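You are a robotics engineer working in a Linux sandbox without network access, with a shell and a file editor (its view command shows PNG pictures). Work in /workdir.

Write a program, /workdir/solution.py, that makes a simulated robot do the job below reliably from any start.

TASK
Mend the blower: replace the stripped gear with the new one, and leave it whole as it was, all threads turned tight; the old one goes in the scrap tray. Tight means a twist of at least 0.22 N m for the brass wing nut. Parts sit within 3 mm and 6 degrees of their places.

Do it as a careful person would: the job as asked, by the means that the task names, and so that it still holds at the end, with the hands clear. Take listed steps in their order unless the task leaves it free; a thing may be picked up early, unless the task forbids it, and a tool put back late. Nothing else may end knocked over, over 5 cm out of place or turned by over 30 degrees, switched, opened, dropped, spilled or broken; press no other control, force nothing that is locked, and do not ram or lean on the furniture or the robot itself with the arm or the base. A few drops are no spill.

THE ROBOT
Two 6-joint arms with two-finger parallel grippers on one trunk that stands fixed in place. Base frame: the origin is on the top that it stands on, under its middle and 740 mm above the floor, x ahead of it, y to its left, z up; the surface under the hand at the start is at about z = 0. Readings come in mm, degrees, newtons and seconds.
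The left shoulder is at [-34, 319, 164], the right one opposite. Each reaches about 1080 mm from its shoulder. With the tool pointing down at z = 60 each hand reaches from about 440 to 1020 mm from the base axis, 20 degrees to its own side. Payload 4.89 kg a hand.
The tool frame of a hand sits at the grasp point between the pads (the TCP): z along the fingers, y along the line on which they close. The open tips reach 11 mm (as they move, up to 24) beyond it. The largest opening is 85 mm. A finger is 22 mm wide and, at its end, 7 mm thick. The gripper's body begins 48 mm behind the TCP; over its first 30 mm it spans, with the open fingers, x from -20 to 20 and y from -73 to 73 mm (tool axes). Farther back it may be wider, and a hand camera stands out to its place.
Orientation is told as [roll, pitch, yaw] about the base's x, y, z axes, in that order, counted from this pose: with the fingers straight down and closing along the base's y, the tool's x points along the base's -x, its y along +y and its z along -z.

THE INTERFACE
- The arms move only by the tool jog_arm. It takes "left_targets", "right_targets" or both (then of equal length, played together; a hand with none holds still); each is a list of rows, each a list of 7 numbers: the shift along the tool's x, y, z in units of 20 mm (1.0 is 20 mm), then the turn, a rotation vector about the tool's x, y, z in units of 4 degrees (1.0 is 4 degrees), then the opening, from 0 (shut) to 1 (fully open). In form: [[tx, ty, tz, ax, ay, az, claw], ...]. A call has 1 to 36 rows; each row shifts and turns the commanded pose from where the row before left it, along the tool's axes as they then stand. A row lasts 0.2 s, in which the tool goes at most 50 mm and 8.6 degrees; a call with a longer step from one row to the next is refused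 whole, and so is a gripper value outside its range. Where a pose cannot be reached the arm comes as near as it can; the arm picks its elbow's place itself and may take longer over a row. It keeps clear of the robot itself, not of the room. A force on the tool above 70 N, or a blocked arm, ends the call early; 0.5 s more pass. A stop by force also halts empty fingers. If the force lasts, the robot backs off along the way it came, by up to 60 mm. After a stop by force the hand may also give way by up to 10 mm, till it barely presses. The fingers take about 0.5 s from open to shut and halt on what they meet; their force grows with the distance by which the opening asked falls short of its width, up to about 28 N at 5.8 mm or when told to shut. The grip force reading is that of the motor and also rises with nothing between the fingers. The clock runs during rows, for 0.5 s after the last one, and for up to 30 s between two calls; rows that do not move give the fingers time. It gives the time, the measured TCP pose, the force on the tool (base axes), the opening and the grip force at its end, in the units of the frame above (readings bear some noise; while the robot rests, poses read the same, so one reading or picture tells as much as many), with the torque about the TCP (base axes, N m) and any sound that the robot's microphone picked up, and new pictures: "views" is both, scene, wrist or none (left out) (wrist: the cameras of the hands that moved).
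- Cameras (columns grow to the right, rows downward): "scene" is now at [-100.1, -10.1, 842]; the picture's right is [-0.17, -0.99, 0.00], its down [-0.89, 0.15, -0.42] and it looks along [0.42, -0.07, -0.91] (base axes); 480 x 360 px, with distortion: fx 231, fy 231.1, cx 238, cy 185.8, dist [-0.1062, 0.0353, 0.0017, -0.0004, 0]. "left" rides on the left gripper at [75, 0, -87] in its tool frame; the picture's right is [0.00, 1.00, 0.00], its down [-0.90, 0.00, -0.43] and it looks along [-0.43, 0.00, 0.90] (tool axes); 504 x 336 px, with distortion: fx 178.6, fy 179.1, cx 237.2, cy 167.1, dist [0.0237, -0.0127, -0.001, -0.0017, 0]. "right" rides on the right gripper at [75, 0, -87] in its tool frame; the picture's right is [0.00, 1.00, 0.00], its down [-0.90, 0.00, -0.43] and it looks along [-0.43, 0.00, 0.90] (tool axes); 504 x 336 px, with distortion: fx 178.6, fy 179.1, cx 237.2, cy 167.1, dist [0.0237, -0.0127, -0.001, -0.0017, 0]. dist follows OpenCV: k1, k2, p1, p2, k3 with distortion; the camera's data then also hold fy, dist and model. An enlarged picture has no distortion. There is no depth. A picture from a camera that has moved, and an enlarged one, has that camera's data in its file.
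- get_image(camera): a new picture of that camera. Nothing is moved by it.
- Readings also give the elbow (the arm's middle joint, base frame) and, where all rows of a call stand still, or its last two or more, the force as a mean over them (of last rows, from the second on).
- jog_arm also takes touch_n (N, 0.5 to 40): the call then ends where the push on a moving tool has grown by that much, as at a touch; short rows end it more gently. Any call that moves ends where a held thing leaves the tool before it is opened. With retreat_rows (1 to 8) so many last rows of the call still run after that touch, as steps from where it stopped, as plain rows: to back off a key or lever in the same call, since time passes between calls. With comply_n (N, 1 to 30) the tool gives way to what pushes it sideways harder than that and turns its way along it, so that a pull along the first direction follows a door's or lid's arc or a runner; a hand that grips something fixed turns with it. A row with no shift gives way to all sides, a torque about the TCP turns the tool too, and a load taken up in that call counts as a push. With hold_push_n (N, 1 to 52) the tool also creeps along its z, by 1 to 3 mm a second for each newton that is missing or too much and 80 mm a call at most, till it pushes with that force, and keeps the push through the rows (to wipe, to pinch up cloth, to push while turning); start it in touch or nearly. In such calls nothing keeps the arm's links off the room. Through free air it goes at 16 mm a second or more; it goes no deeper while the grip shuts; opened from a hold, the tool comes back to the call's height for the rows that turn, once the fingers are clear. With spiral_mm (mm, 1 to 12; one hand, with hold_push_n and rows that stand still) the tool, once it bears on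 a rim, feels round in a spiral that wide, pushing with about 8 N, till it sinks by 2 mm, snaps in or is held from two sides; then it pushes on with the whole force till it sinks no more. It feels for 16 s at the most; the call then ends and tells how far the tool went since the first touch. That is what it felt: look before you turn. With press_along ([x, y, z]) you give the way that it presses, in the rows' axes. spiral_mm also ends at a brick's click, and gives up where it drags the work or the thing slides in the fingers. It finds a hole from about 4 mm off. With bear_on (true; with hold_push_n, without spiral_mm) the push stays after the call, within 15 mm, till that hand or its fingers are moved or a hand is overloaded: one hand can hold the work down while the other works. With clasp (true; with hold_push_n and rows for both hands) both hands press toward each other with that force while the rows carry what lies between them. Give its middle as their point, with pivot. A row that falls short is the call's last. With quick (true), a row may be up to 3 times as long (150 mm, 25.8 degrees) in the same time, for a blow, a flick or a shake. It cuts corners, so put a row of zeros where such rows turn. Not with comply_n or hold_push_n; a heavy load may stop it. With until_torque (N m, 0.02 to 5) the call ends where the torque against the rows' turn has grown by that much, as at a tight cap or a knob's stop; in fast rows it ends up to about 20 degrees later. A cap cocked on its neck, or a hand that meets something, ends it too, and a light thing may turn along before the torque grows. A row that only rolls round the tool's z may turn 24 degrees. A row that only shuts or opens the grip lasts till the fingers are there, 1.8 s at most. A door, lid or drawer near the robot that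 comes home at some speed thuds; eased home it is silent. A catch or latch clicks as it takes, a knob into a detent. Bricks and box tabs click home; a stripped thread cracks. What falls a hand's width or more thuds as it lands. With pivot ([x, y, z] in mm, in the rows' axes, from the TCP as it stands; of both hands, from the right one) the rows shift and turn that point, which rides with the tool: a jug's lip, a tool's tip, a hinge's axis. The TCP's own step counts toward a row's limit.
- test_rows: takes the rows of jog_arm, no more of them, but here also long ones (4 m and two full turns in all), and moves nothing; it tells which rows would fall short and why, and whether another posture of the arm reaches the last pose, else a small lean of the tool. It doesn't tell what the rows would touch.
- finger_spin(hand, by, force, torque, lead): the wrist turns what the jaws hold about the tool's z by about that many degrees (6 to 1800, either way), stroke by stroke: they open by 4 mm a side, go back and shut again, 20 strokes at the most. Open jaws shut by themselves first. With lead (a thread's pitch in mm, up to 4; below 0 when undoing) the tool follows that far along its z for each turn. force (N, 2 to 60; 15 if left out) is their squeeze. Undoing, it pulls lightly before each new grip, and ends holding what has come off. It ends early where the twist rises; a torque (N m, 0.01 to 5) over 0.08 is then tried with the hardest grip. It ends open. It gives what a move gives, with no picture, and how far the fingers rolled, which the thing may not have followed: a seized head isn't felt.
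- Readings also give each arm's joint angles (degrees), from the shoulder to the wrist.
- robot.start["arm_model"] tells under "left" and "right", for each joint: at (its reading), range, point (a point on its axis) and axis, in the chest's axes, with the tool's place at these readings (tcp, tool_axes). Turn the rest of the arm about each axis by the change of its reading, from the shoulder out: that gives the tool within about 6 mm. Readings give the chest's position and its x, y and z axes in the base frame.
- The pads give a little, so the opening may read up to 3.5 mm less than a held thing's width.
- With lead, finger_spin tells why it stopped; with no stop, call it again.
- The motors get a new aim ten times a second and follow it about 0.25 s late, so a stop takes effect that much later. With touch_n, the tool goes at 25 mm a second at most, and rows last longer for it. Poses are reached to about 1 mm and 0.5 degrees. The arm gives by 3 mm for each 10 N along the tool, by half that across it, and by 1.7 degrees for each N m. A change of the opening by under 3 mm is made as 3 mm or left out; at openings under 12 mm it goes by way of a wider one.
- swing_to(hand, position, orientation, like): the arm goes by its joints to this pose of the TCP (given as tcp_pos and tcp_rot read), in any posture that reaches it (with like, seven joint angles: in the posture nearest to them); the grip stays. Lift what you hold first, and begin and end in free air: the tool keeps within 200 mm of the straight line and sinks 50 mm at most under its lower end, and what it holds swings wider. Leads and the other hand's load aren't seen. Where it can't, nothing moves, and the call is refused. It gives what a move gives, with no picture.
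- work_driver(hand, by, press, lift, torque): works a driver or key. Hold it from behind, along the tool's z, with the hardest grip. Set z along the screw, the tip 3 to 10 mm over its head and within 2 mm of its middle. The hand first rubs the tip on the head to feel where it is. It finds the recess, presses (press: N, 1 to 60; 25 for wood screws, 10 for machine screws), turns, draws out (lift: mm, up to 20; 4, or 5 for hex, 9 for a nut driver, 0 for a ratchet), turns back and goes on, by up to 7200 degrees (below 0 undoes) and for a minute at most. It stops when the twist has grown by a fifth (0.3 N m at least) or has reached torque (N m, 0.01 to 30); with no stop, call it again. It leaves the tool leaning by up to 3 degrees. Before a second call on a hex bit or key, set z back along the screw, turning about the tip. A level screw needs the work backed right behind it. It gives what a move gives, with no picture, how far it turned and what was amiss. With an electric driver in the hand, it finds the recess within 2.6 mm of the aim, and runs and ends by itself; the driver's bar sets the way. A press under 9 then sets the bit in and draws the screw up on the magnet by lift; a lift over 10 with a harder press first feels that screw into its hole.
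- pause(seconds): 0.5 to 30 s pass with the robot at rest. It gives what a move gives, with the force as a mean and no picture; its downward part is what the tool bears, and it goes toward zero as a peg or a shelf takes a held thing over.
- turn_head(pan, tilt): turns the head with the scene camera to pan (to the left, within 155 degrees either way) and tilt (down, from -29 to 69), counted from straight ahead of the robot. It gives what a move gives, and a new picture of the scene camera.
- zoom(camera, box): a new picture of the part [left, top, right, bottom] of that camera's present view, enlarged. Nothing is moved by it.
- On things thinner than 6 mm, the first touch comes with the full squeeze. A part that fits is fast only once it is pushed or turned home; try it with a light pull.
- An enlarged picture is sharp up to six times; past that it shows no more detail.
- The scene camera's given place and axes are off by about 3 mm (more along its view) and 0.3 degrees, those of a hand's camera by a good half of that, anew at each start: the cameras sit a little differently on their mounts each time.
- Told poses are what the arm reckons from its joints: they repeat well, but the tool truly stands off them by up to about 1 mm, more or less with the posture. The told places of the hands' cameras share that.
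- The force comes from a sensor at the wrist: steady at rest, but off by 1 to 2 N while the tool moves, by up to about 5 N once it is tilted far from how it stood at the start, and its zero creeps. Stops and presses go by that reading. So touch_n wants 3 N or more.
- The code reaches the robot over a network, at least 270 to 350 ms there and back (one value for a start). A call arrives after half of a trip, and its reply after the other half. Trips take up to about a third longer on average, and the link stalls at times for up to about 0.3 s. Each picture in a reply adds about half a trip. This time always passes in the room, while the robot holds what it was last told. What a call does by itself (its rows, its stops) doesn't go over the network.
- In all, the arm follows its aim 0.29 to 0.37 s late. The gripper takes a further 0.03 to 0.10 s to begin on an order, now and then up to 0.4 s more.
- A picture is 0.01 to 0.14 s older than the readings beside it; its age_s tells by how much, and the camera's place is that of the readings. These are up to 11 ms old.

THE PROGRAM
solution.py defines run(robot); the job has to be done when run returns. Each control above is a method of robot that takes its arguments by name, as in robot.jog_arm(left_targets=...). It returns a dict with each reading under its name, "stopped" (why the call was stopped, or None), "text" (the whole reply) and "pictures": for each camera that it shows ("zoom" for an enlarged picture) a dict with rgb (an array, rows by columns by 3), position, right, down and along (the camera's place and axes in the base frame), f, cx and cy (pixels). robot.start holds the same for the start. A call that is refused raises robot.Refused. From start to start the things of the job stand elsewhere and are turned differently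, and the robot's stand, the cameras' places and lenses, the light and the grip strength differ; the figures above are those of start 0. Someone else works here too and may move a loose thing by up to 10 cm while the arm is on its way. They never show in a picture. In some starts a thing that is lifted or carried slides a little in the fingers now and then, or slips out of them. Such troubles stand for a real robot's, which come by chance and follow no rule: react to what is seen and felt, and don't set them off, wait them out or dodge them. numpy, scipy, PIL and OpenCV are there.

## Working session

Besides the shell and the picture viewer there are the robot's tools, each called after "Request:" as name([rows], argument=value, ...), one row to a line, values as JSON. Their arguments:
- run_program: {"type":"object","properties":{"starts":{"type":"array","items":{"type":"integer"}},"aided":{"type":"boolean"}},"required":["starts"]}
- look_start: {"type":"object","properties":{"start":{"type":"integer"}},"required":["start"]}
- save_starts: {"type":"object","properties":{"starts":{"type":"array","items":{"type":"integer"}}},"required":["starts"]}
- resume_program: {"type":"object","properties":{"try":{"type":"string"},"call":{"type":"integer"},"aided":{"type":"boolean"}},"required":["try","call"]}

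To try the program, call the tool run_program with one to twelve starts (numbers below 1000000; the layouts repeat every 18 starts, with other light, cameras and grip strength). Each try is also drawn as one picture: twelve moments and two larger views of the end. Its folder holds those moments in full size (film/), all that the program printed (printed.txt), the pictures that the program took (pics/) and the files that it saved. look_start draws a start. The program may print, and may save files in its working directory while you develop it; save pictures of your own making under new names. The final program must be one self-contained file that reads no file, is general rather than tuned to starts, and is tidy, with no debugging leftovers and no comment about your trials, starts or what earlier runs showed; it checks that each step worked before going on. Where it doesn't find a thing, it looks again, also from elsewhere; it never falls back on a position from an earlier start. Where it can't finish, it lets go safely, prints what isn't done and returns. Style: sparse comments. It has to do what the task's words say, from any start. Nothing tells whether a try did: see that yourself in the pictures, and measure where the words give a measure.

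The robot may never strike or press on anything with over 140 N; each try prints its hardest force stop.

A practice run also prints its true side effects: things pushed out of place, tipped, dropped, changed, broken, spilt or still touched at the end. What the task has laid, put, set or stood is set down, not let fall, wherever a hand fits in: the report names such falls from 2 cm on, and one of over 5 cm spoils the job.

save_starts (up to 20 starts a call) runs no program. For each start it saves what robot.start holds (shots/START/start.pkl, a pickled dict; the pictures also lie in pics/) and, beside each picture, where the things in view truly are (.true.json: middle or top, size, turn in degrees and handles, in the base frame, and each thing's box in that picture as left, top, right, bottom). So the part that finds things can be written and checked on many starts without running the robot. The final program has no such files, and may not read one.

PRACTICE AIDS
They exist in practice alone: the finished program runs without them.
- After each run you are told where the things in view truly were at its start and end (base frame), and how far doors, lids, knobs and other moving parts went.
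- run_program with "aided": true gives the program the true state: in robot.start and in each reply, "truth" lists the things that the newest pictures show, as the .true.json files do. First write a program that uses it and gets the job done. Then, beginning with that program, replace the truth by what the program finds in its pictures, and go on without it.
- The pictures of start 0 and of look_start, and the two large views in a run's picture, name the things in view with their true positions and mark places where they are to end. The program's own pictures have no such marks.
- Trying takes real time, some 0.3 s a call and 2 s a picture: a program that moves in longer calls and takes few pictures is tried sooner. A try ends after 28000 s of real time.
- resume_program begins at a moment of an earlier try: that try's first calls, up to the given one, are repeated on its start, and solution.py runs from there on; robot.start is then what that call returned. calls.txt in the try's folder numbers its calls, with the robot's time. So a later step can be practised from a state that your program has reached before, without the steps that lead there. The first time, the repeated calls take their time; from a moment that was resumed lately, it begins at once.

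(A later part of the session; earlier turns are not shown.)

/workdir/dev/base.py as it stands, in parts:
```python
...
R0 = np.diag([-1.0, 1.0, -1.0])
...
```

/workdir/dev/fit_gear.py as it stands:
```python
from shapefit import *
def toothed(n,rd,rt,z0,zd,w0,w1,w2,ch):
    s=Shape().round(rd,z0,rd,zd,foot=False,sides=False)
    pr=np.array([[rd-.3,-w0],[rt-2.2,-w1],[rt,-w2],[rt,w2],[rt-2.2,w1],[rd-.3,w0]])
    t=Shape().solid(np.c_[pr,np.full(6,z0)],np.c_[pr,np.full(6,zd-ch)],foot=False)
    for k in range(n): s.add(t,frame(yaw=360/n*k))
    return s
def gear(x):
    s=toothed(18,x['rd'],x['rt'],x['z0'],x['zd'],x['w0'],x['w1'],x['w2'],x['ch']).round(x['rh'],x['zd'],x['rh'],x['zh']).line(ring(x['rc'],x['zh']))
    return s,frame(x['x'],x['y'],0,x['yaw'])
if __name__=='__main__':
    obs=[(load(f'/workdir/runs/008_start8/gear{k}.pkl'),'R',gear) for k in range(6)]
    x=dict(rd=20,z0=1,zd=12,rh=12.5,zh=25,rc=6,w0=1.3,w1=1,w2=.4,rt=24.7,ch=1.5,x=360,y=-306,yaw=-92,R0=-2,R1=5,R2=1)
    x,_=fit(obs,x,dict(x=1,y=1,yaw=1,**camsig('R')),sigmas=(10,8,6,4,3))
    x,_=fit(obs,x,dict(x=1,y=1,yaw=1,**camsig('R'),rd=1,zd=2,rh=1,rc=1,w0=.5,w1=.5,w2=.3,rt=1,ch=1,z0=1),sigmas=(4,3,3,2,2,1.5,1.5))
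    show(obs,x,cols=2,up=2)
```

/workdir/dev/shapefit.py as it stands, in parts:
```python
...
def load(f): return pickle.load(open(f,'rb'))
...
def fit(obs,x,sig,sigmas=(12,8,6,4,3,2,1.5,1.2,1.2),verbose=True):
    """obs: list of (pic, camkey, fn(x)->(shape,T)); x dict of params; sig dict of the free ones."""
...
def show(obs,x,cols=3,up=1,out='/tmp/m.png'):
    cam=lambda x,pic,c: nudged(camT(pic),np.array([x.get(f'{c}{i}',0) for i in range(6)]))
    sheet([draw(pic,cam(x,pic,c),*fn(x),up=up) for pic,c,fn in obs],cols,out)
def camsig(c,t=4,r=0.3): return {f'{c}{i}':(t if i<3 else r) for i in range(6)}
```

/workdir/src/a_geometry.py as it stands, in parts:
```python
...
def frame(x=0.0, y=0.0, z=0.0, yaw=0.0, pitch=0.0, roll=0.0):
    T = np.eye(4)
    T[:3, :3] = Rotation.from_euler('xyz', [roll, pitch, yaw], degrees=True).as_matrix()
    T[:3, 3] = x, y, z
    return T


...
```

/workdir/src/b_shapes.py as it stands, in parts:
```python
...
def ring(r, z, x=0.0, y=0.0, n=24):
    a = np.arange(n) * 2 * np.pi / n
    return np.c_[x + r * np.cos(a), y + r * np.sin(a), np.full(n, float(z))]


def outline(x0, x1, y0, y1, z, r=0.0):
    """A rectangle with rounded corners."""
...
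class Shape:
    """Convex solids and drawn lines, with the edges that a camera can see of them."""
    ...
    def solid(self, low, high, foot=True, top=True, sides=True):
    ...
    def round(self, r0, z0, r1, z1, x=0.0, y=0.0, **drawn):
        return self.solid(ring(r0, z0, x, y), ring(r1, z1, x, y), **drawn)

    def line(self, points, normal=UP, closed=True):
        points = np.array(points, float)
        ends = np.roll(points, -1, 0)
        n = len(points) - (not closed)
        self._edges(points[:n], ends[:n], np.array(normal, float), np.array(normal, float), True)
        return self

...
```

View /tmp/m.png

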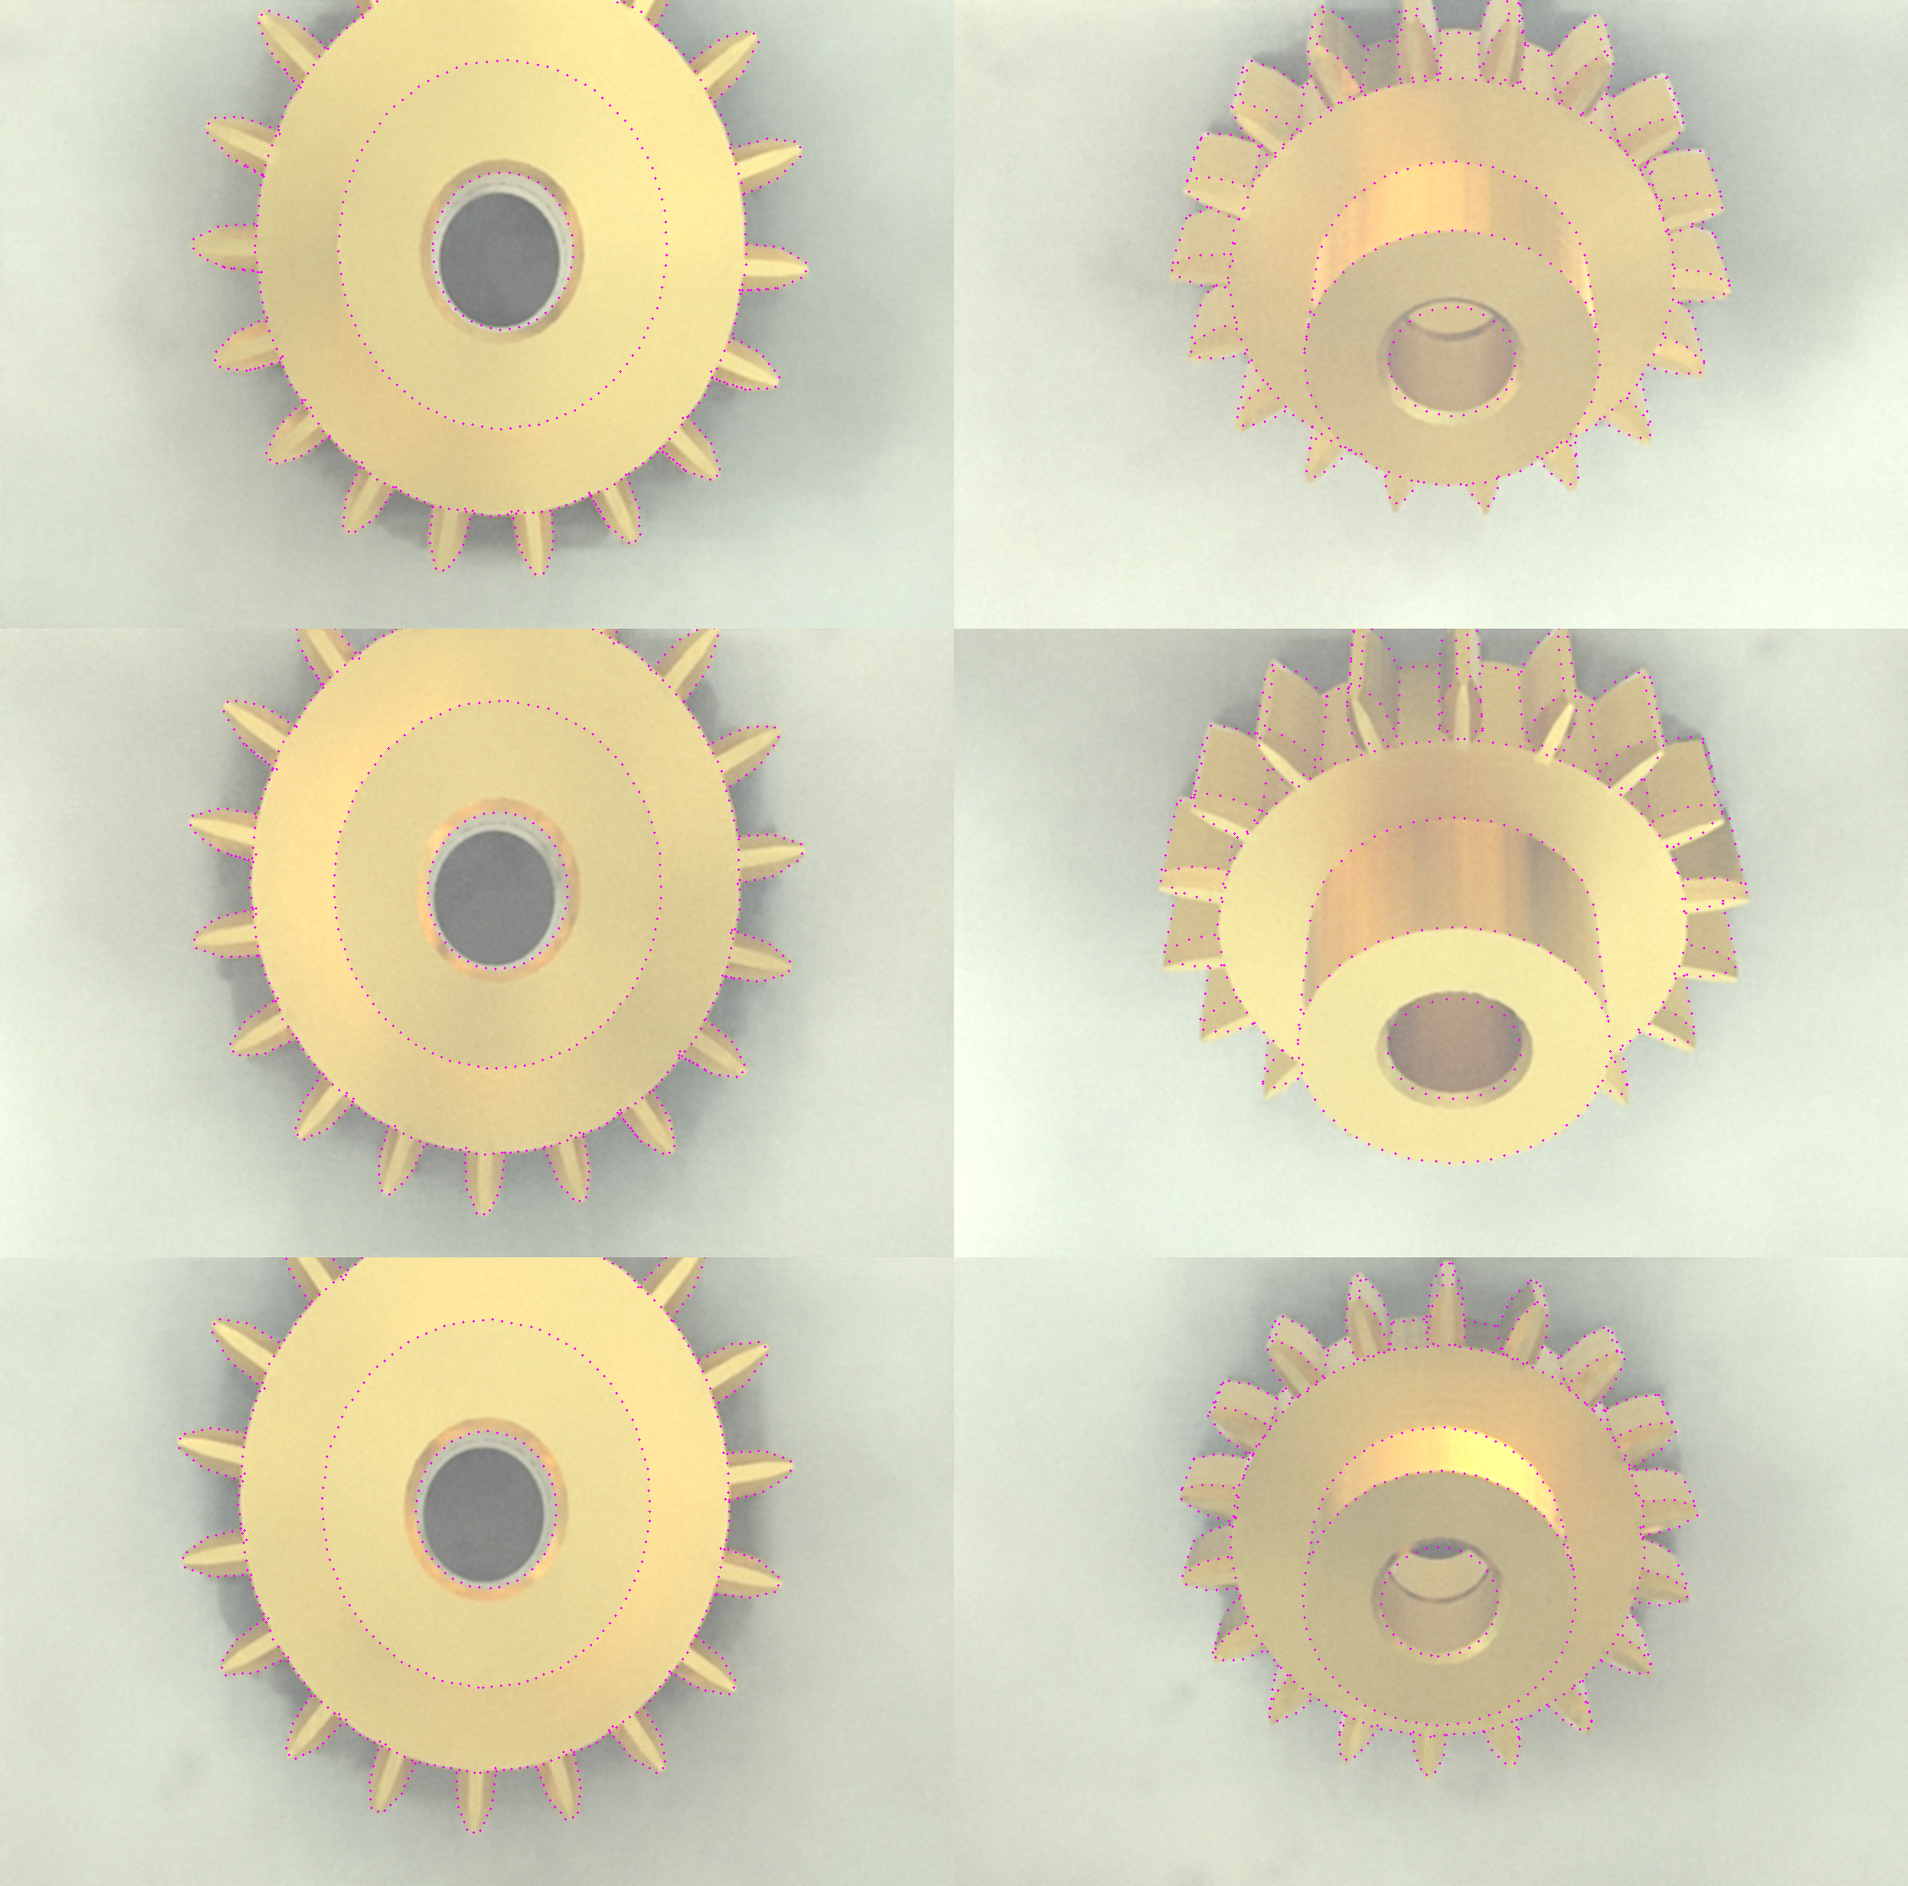

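```bash
cd /workdir/dev; cat > fit_top.py <<'EOF'
from shapefit import *
def nut(x):
    s=Shape().round(x['n0'],0,x['n1'],x['nh']).line(ring(x['nb'],x['nh']))
    pr=np.array([[7,x['za']],[x['xb'],x['zb']],[x['xt'],x['zc']],[x['xt'],x['zt']],[x['xe'],x['zt']],[7,x['zf']]])
    w=Shape().solid(np.c_[pr[:,0],np.full(6,-x['wt']),pr[:,1]],np.c_[pr[:,0],np.full(6,x['wt']),pr[:,1]])
    return s.add(w).add(w,frame(yaw=180))
def cover(x):
    s=Shape().box(x['c0'],x['c1'],-x['cw'],x['cw'],x['cb'],x['ct'],x['cr'],foot=False)
    s.box(x['r0'],x['r1'],-x['rw'],x['rw'],x['ct'],20,x['rr'])
    return s.line(ring(x['h0'],20)).line(ring(x['h1'],20,57.5))
def crank(x):
    w=x['kw']; s=Shape().box(-w,w,-w,w,0,x['kh'],x['kr']).line(outline(-x['ks'],x['ks'],-x['ks'],x['ks'],x['kh']))
    s.box(w-1,x['al'],-x['aw'],x['aw'],x['a0'],x['a1'])
    s.round(x['g0'],x['a1'],x['g1'],x['gz'],x['gx'],top=False).round(x['g1'],x['gz'],x['g2'],62,x['gx'],foot=None)
    return s
def whole(x):
    s=Shape().add(cover(x),frame(z=82)).add(nut(x),frame(z=102)).add(crank(x),frame(57.5+x['kx'],0,x['kz'],pitch=x['kp']))
    s.round(x['sr'],100,x['sr'],124,57.5,foot=None,top=None)
    return s,frame(x['x'],x['y'],0,x['yaw'])
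X=dict(n0=9.5,n1=7.7,nh=14,nb=4.1,za=3,xb=17,zb=8,xt=21,zc=14,zt=21,xe=14,zf=13,wt=2.6,
 c0=-66,c1=106,cw=48,cb=4,ct=8,cr=8,r0=-14,r1=71,rw=13,rr=6,h0=5.3,h1=7,
 kw=10,kh=20,kr=4,ks=5,al=91,aw=7,a0=9,a1=15,g0=8,g1=11,gz=50,g2=8,gx=83,kx=0,kz=124.5,kp=3,sr=6,
 x=337,y=158,yaw=-110,R0=-1.2,R1=2.6,R2=4.8,R3=.12,R4=.05,R5=.14, nx=360.3,ny=340.3,nyaw=-91,cx=460,cy=73,cyaw=-136,tx=479,ty=299,tz=1,tyaw=-87,tp=6)
def tnut(x): return nut(x),frame(x['nx'],x['ny'],0,x['nyaw'])
def tcover(x): return cover(x),frame(x['cx'],x['cy'],0,x['cyaw'])@frame(-19.5)
def tcrank(x): return crank(x),frame(x['tx'],x['ty'],x['tz'],x['tyaw'],x['tp'])
L=lambda n: load(f'/workdir/runs/{n}.pkl')
oR=[(L(f'003_start8/v{k}_{c}'),'R',whole) for k in (0,1,3,4) for c in 'abcd']
oL=[(L(f'008_start8/cover{k}'),'L',tcover) for k in range(4)]+[(L('008_start8/nut0'),'L',tnut),(L('006_start8/b'),'L',tnut),(L('008_start8/crank2'),'L',tcrank),(L('008_start8/crank4'),'L',tcrank),(L('004_start8/e'),'L',tcrank)]
if __name__=='__main__':
    x=X
    x,_=fit(oR,x,dict(x=1,y=1,yaw=1,**camsig('R',1,.2)),sigmas=(5,4,3))
    x,_=fit(oL,x,dict(cx=1,cy=1,cyaw=1,nx=1,ny=1,nyaw=1,tx=2,ty=2,tyaw=1,**camsig('L')),sigmas=(10,8,6,5,4,3))
    sig={k:2 for k in X}; sig.update(camsig('R',1,.2)); sig.update(camsig('L',2,.2))
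    x,_=fit(oR+oL,x,sig,sigmas=(7,6,5,4,3,3,2,2,1.5,1.5))
    pickle.dump(x,open('xtop.pkl','wb'))
    show(oR+oL,x,cols=5,up=1)
EOF
time python3 fit_top.py
```

```text
rms 1.3748206967666612 inl 0.3138579575410701
x=336.92±0.06, y=159.08±0.06, yaw=-110.11±0.08, R0=-1.46±0.27, R1=3.50±0.25, R2=2.50±0.11, R3=0.07±0.07, R4=0.12±0.08, R5=0.22±0.06
rms 1.066527124628152 inl 0.7579717222250365
cx=461.44±0.17, cy=73.67±0.15, cyaw=-136.24±0.20, nx=359.63±0.22, ny=340.76±0.22, nyaw=-90.90±0.24, tx=477.06±0.16, ty=300.85±0.18, tyaw=-87.18±0.21, L0=0.13±0.54, L1=0.42±0.49, L2=0.00±0.35, L3=-0.21±0.12, L4=-0.12±0.15, L5=-0.04±0.12
rms 0.5733013563164704 inl 0.479770627803231
n0=9.70±0.03, n1=7.57±0.03, nh=12.41±0.24, nb=4.21±0.04, za=2.51±0.77, xb=17.21±0.70, zb=6.20±0.64, xt=19.94±0.07, zc=12.70±1.04, zt=21.18±0.23, xe=13.86±0.08, zf=13.63±0.61, wt=2.31±0.02, c0=-65.94±0.18, c1=105.89±0.12, cw=48.06±0.07, cb=4.08±0.64, ct=3.90±0.19, cr=9.04±0.48, r0=-16.89±0.16, r1=72.59±0.18, rw=12.92±0.04, rr=6.66±0.38, h0=4.55±0.22, h1=7.52±0.12, kw=9.91±0.05, kh=17.65±0.24, kr=3.93±0.25, ks=5.10±0.06, al=91.33±0.75, aw=6.78±0.04, a0=8.85±0.29, a1=13.11±0.27, g0=9.74±0.14, g1=11.32±0.15, gz=52.98±0.79, g2=8.06±0.13, gx=83.37±0.18, kx=-0.36±0.09, kz=124.76±0.24, kp=2.98±0.21, sr=7.05±0.23, x=336.74±0.03, y=158.70±0.05, yaw=-110.11±0.04, R0=-1.03±0.15, R1=2.50±0.16, R2=4.42±0.11, R3=0.04±0.04, R4=-0.03±0.04, R5=0.18±0.03, nx=359.55±0.12, ny=340.91±0.13, nyaw=-90.89±0.14, cx=461.57±0.10, cy=73.77±0.09, cyaw=-136.44±0.11, tx=477.31±0.09, ty=300.54±0.14, tz=0.55±0.46, tyaw=-87.28±0.12, tp=5.03±0.40, L0=0.41±0.30, L1=-0.79±0.30, L2=1.83±0.28, L3=-0.29±0.07, L4=-0.19±0.09, L5=-0.04±0.06
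real	0m15.684s
user	0m16.882s
sys	0m0.347s
```

View /tmp/m.png

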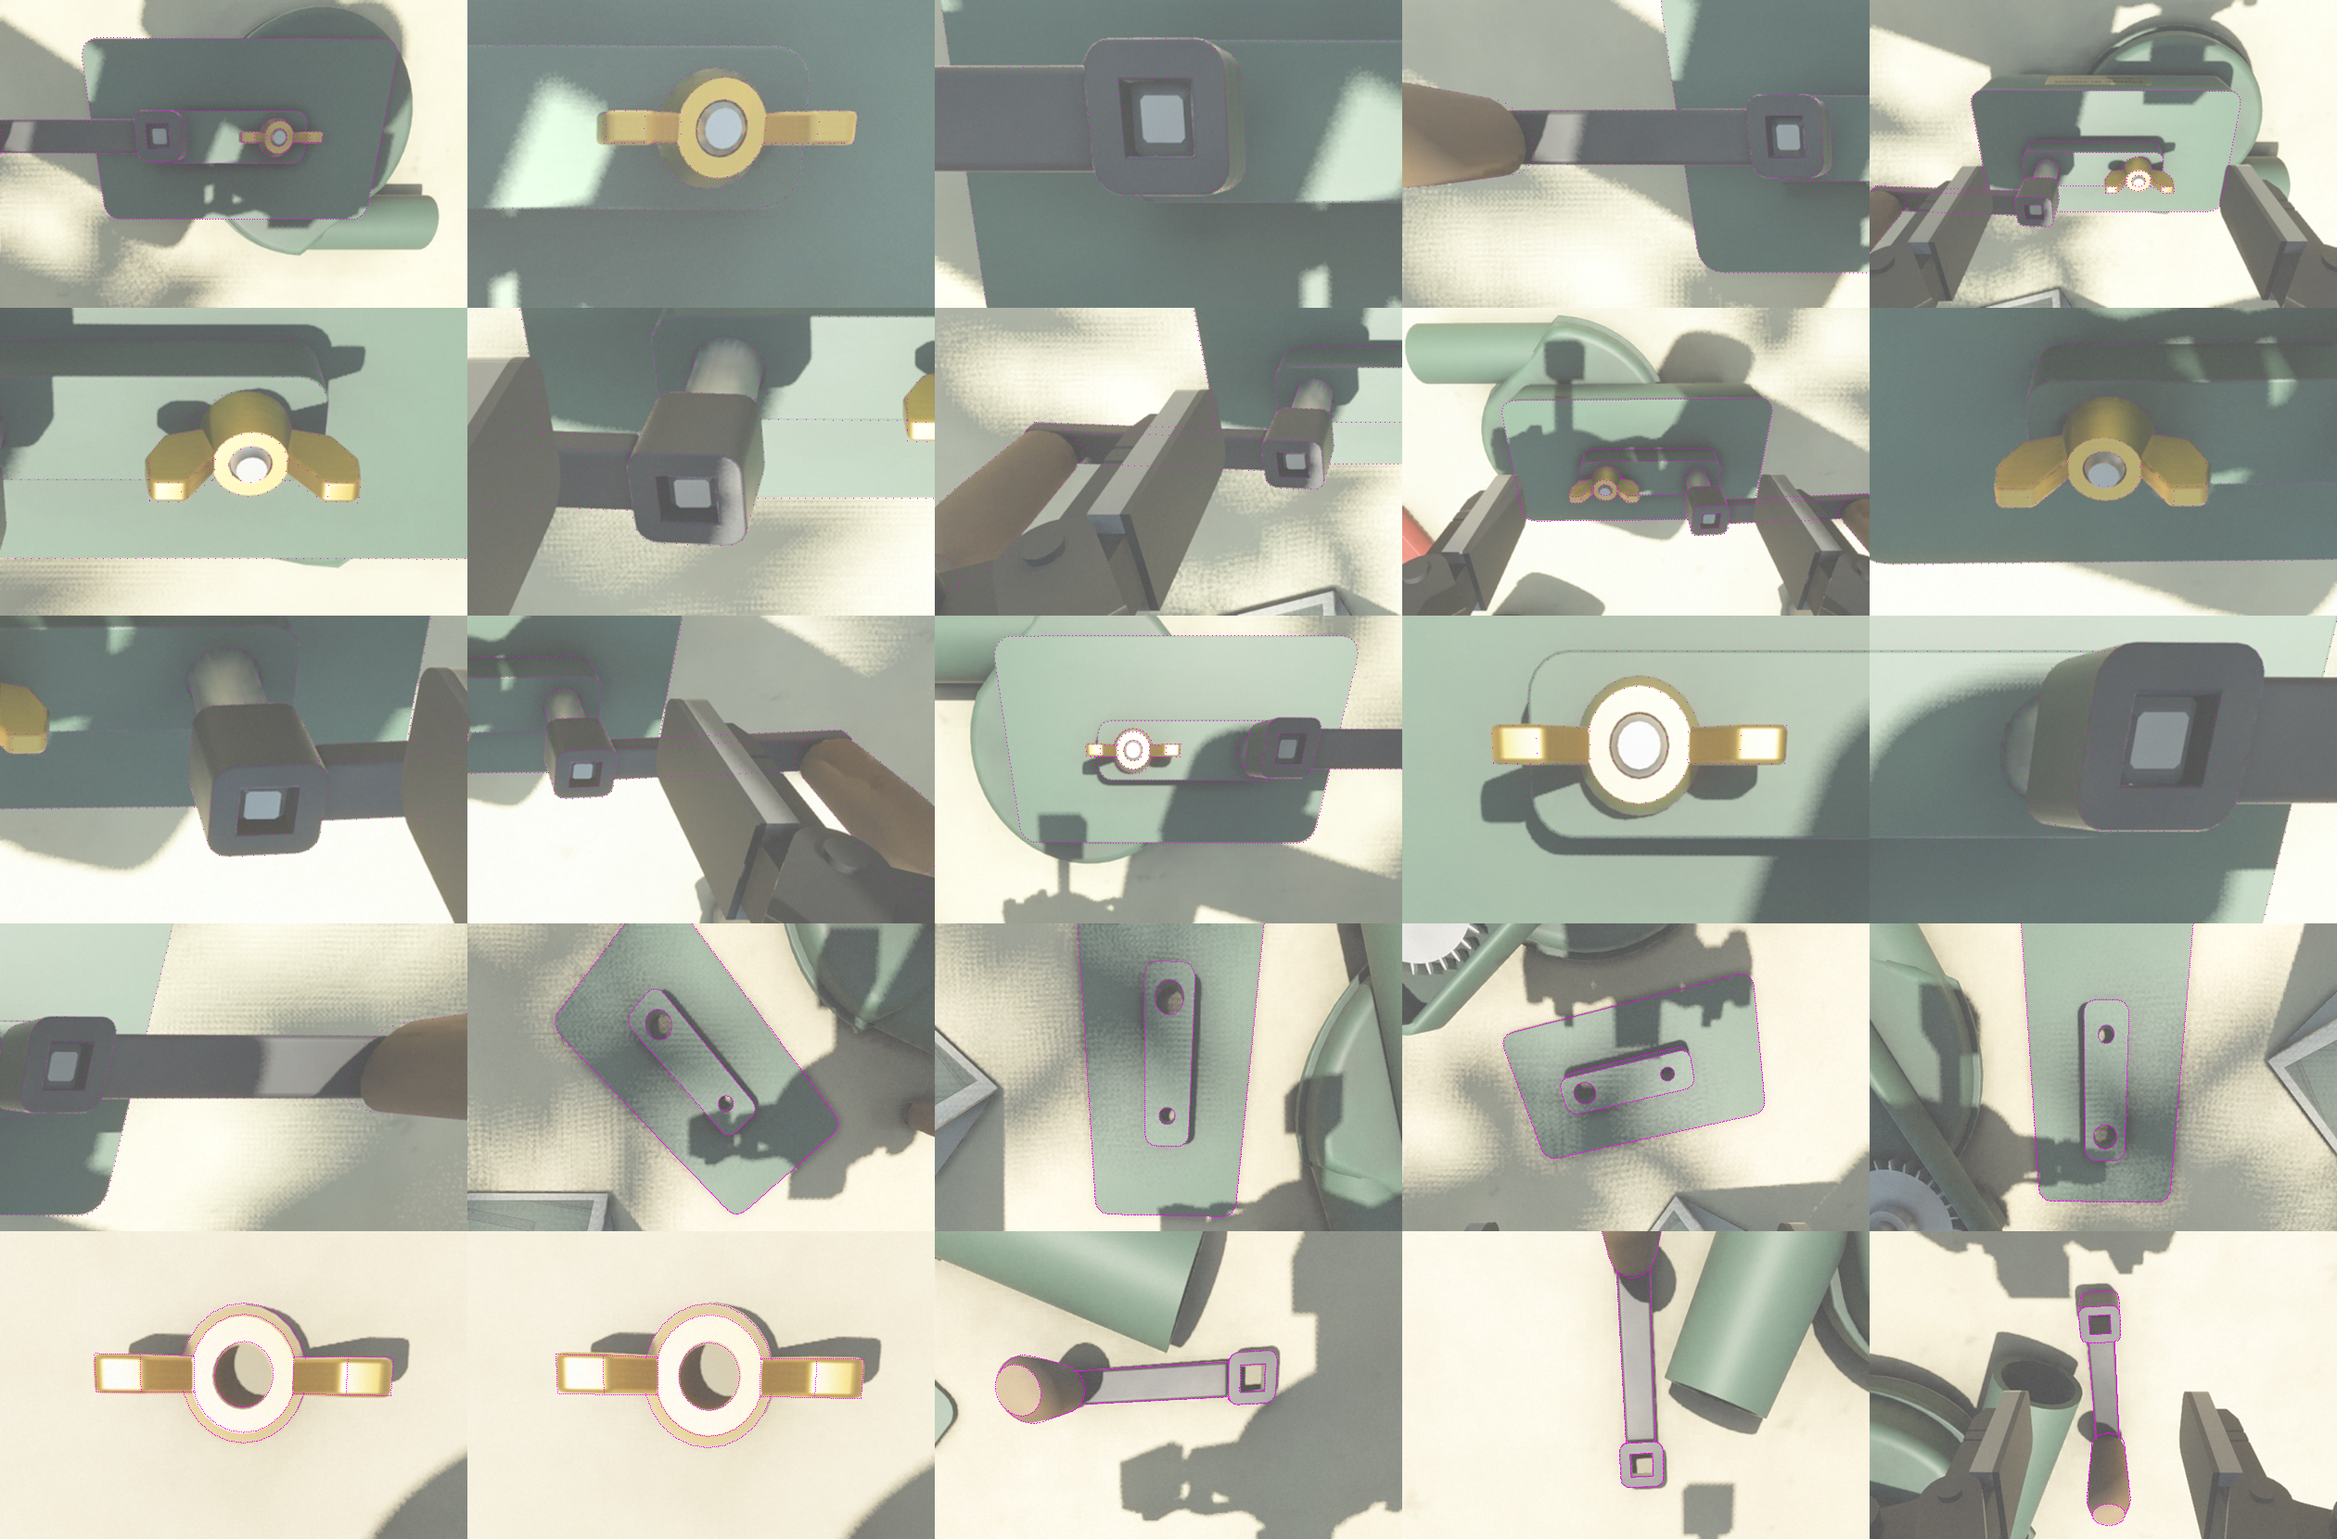

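```bash
cd /workdir/dev; cat > fit_open.py <<'EOF'
from shapefit import *
from fit_gear import toothed
L=lambda n: load(f'/workdir/runs/{n}.pkl')
def lying(r,x,y,z): return np.c_[np.full(16,x),y+r*np.cos(np.arange(16)*np.pi/8),z+r*np.sin(np.arange(16)*np.pi/8)]
def body(x,closed=False):
    s=Shape().round(x['fr'],x['f0'],x['fr'],x['f1'],x['fx'],x['fy'],foot=False,top=False,sides=False)
    s.round(x['br'],0,x['br'],x['bz'],x['fx'],x['fy'],foot=False,top=False,sides=False)
    s.solid(lying(x['nr'],x['n0'],x['ny'],x['nz']),lying(x['nr'],-40,x['ny'],x['nz']),top=None)
    return s
def opened(x):
    s=body(x)
    a,b,w,t=x['b0'],x['b1'],x['bw'],x['t']
    for q in [(a,a+t,-w+5,w-5),(b-t,b,-w+5,w-5),(a+5,b-5,-w,-w+t),(a+5,b-5,w-t,w)]: s.add(Shape().box(*q,52,81),drawn=False)
    s.add(Shape().box(a,b,-w,w,48,53,8),drawn=False)
    s.line(outline(a,b,-w,w,x['bt'],x['bc']))
    s.add(toothed(28,x['wd'],x['wt'],55,x['wz'],1.2,1.0,.4,0.5),frame(57.5,yaw=180/28))
    s.add(toothed(12,x['pd'],x['pt'],55,x['wz'],1.2,1.0,.4,0.5),frame(-37.5,yaw=15))
    s.round(x['ph'],66,x['ph'],79,-37.5).line(ring(x['pb'],79,-37.5))
    s.round(x['wh'],66,x['wh'],x['whz'],57.5).round(x['sr'],x['whz'],x['sr'],x['sz'],57.5)
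    q=x['sq']; s.box(57.5-q,57.5+q,-q,q,x['sz'],139.5,foot=None,top=False); q=x['sq2']; s.line(outline(57.5-q,57.5+q,-q,q,140.7))
    s.round(x['tr'],53,x['tr'],114.5,foot=None,top=False).line(ring(x['tr2'],116))
    return s,frame(x['x'],x['y'],0,x['yaw'])
import fit_top
xt=load('xtop.pkl')
def closed(x): return body(x).add(fit_top.whole(xt)[0],drawn=False).add(Shape().box(-64,104,-46,46,48,82,8),drawn=False),frame(xt['x'],xt['y'],0,xt['yaw'])
def tray(x):
    s=Shape().line(outline(-x['tl'],x['tl'],-x['tw'],x['tw'],x['tz'],x['tc']))
    return s,frame(x['trx'],x['try'],0,x['tryaw'])
X=dict(fr=72,f0=12,f1=42,fx=-37.5,fy=0,br=78,bz=6,nr=20,n0=-142,ny=66,nz=28,b0=-64,b1=104,bw=46,t=5,bt=81,bc=8,wd=32.2,wt=37.2,wz=66,pd=12.2,pt=16.7,ph=9.5,pb=5,wh=12,whz=74,sr=6.5,sz=124,sq=4.5,sq2=3.6,tr=4,tr2=3,x=337,y=158,yaw=-110,tl=65,tw=50,tz=23,tc=6,trx=277,tryaw=-90)
X['try']=470
X.update({k:v for k,v in xt.items() if k[0] in 'LR'})
oL=[(L(f'008_start8/open{k}'),'L',opened) for k in range(3)]+[(L(f'006_start8/v{k}_a'),'L',opened) for k in (1,2,4)]
oT=[(L(f'008_start8/tray{k}'),'L',tray) for k in range(3)]
oC=[(L(f'003_start8/v{k}_a'),'R',closed) for k in range(5)]+[(L('003_start8/v0_full'),'R',closed),(L('008_start8/crank4'),'L',closed)]
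if __name__=='__main__':
    x=X
    x,_=fit(oL+oT,x,dict(x=1,y=1,yaw=1,trx=1,tryaw=1,**{'try':1},**camsig('L',1,.2)),sigmas=(4,3,2))
    sig={k:1.5 for k in X if k[0]!='R' and k not in('t',)}; sig.update(camsig('L',2,.2)); sig.update({k:8 for k in 'fr f0 f1 fx fy br bz nr n0 ny nz'.split()})
    x,_=fit(oL+oT+oC,x,sig,sigmas=(7,6,5,4,3,3,2,2,1.5,1.5))
    pickle.dump(x,open('xopen.pkl','wb'))
    show(oL+oT+oC,x,cols=4,up=1)
EOF
time python3 fit_open.py
```

```text
rms 0.7578773410159116 inl 0.6248025519661871
x=337.59±0.10, y=159.15±0.10, yaw=-109.78±0.11, trx=277.26±0.10, tryaw=-89.94±0.13, try=470.63±0.13, L0=0.31±0.35, L1=-0.31±0.32, L2=2.09±0.18, L3=-0.14±0.09, L4=-0.16±0.10, L5=-0.17±0.07
rms 0.6187569299818468 inl 0.6193287824087047
fr=70.72±0.21, f0=11.01±1.25, f1=44.75±0.56, fx=-33.61±0.15, fy=-3.31±0.14, br=71.03±0.19, bz=6.16±7.56, nr=22.96±0.12, n0=-142.87±0.15, ny=64.37±0.11, nz=23.33±0.37, b0=-64.88±0.33, b1=104.93±0.37, bw=47.31±0.14, bt=81.98±0.46, bc=8.22±0.99, wd=32.34±0.11, wt=36.91±0.21, wz=66.11±0.37, pd=12.08±0.20, pt=17.11±0.28, ph=9.04±0.19, pb=4.40±0.36, wh=12.20±0.20, whz=75.18±0.98, sr=6.84±0.17, sz=124.60±0.78, sq=4.46±0.20, sq2=3.14±0.23, tr=3.95±0.24, tr2=3.20±0.34, x=337.91±0.07, y=159.14±0.08, yaw=-110.07±0.08, tl=65.03±0.23, tw=49.97±0.20, tz=23.14±0.87, tc=8.11±0.45, trx=277.38±0.08, tryaw=-89.94±0.10, try=470.57±0.10, L0=0.60±0.30, L1=-0.18±0.31, L2=2.35±0.24, L3=-0.11±0.08, L4=-0.21±0.08, L5=-0.20±0.05
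real	0m13.401s
user	0m14.214s
sys	0m0.417s
```

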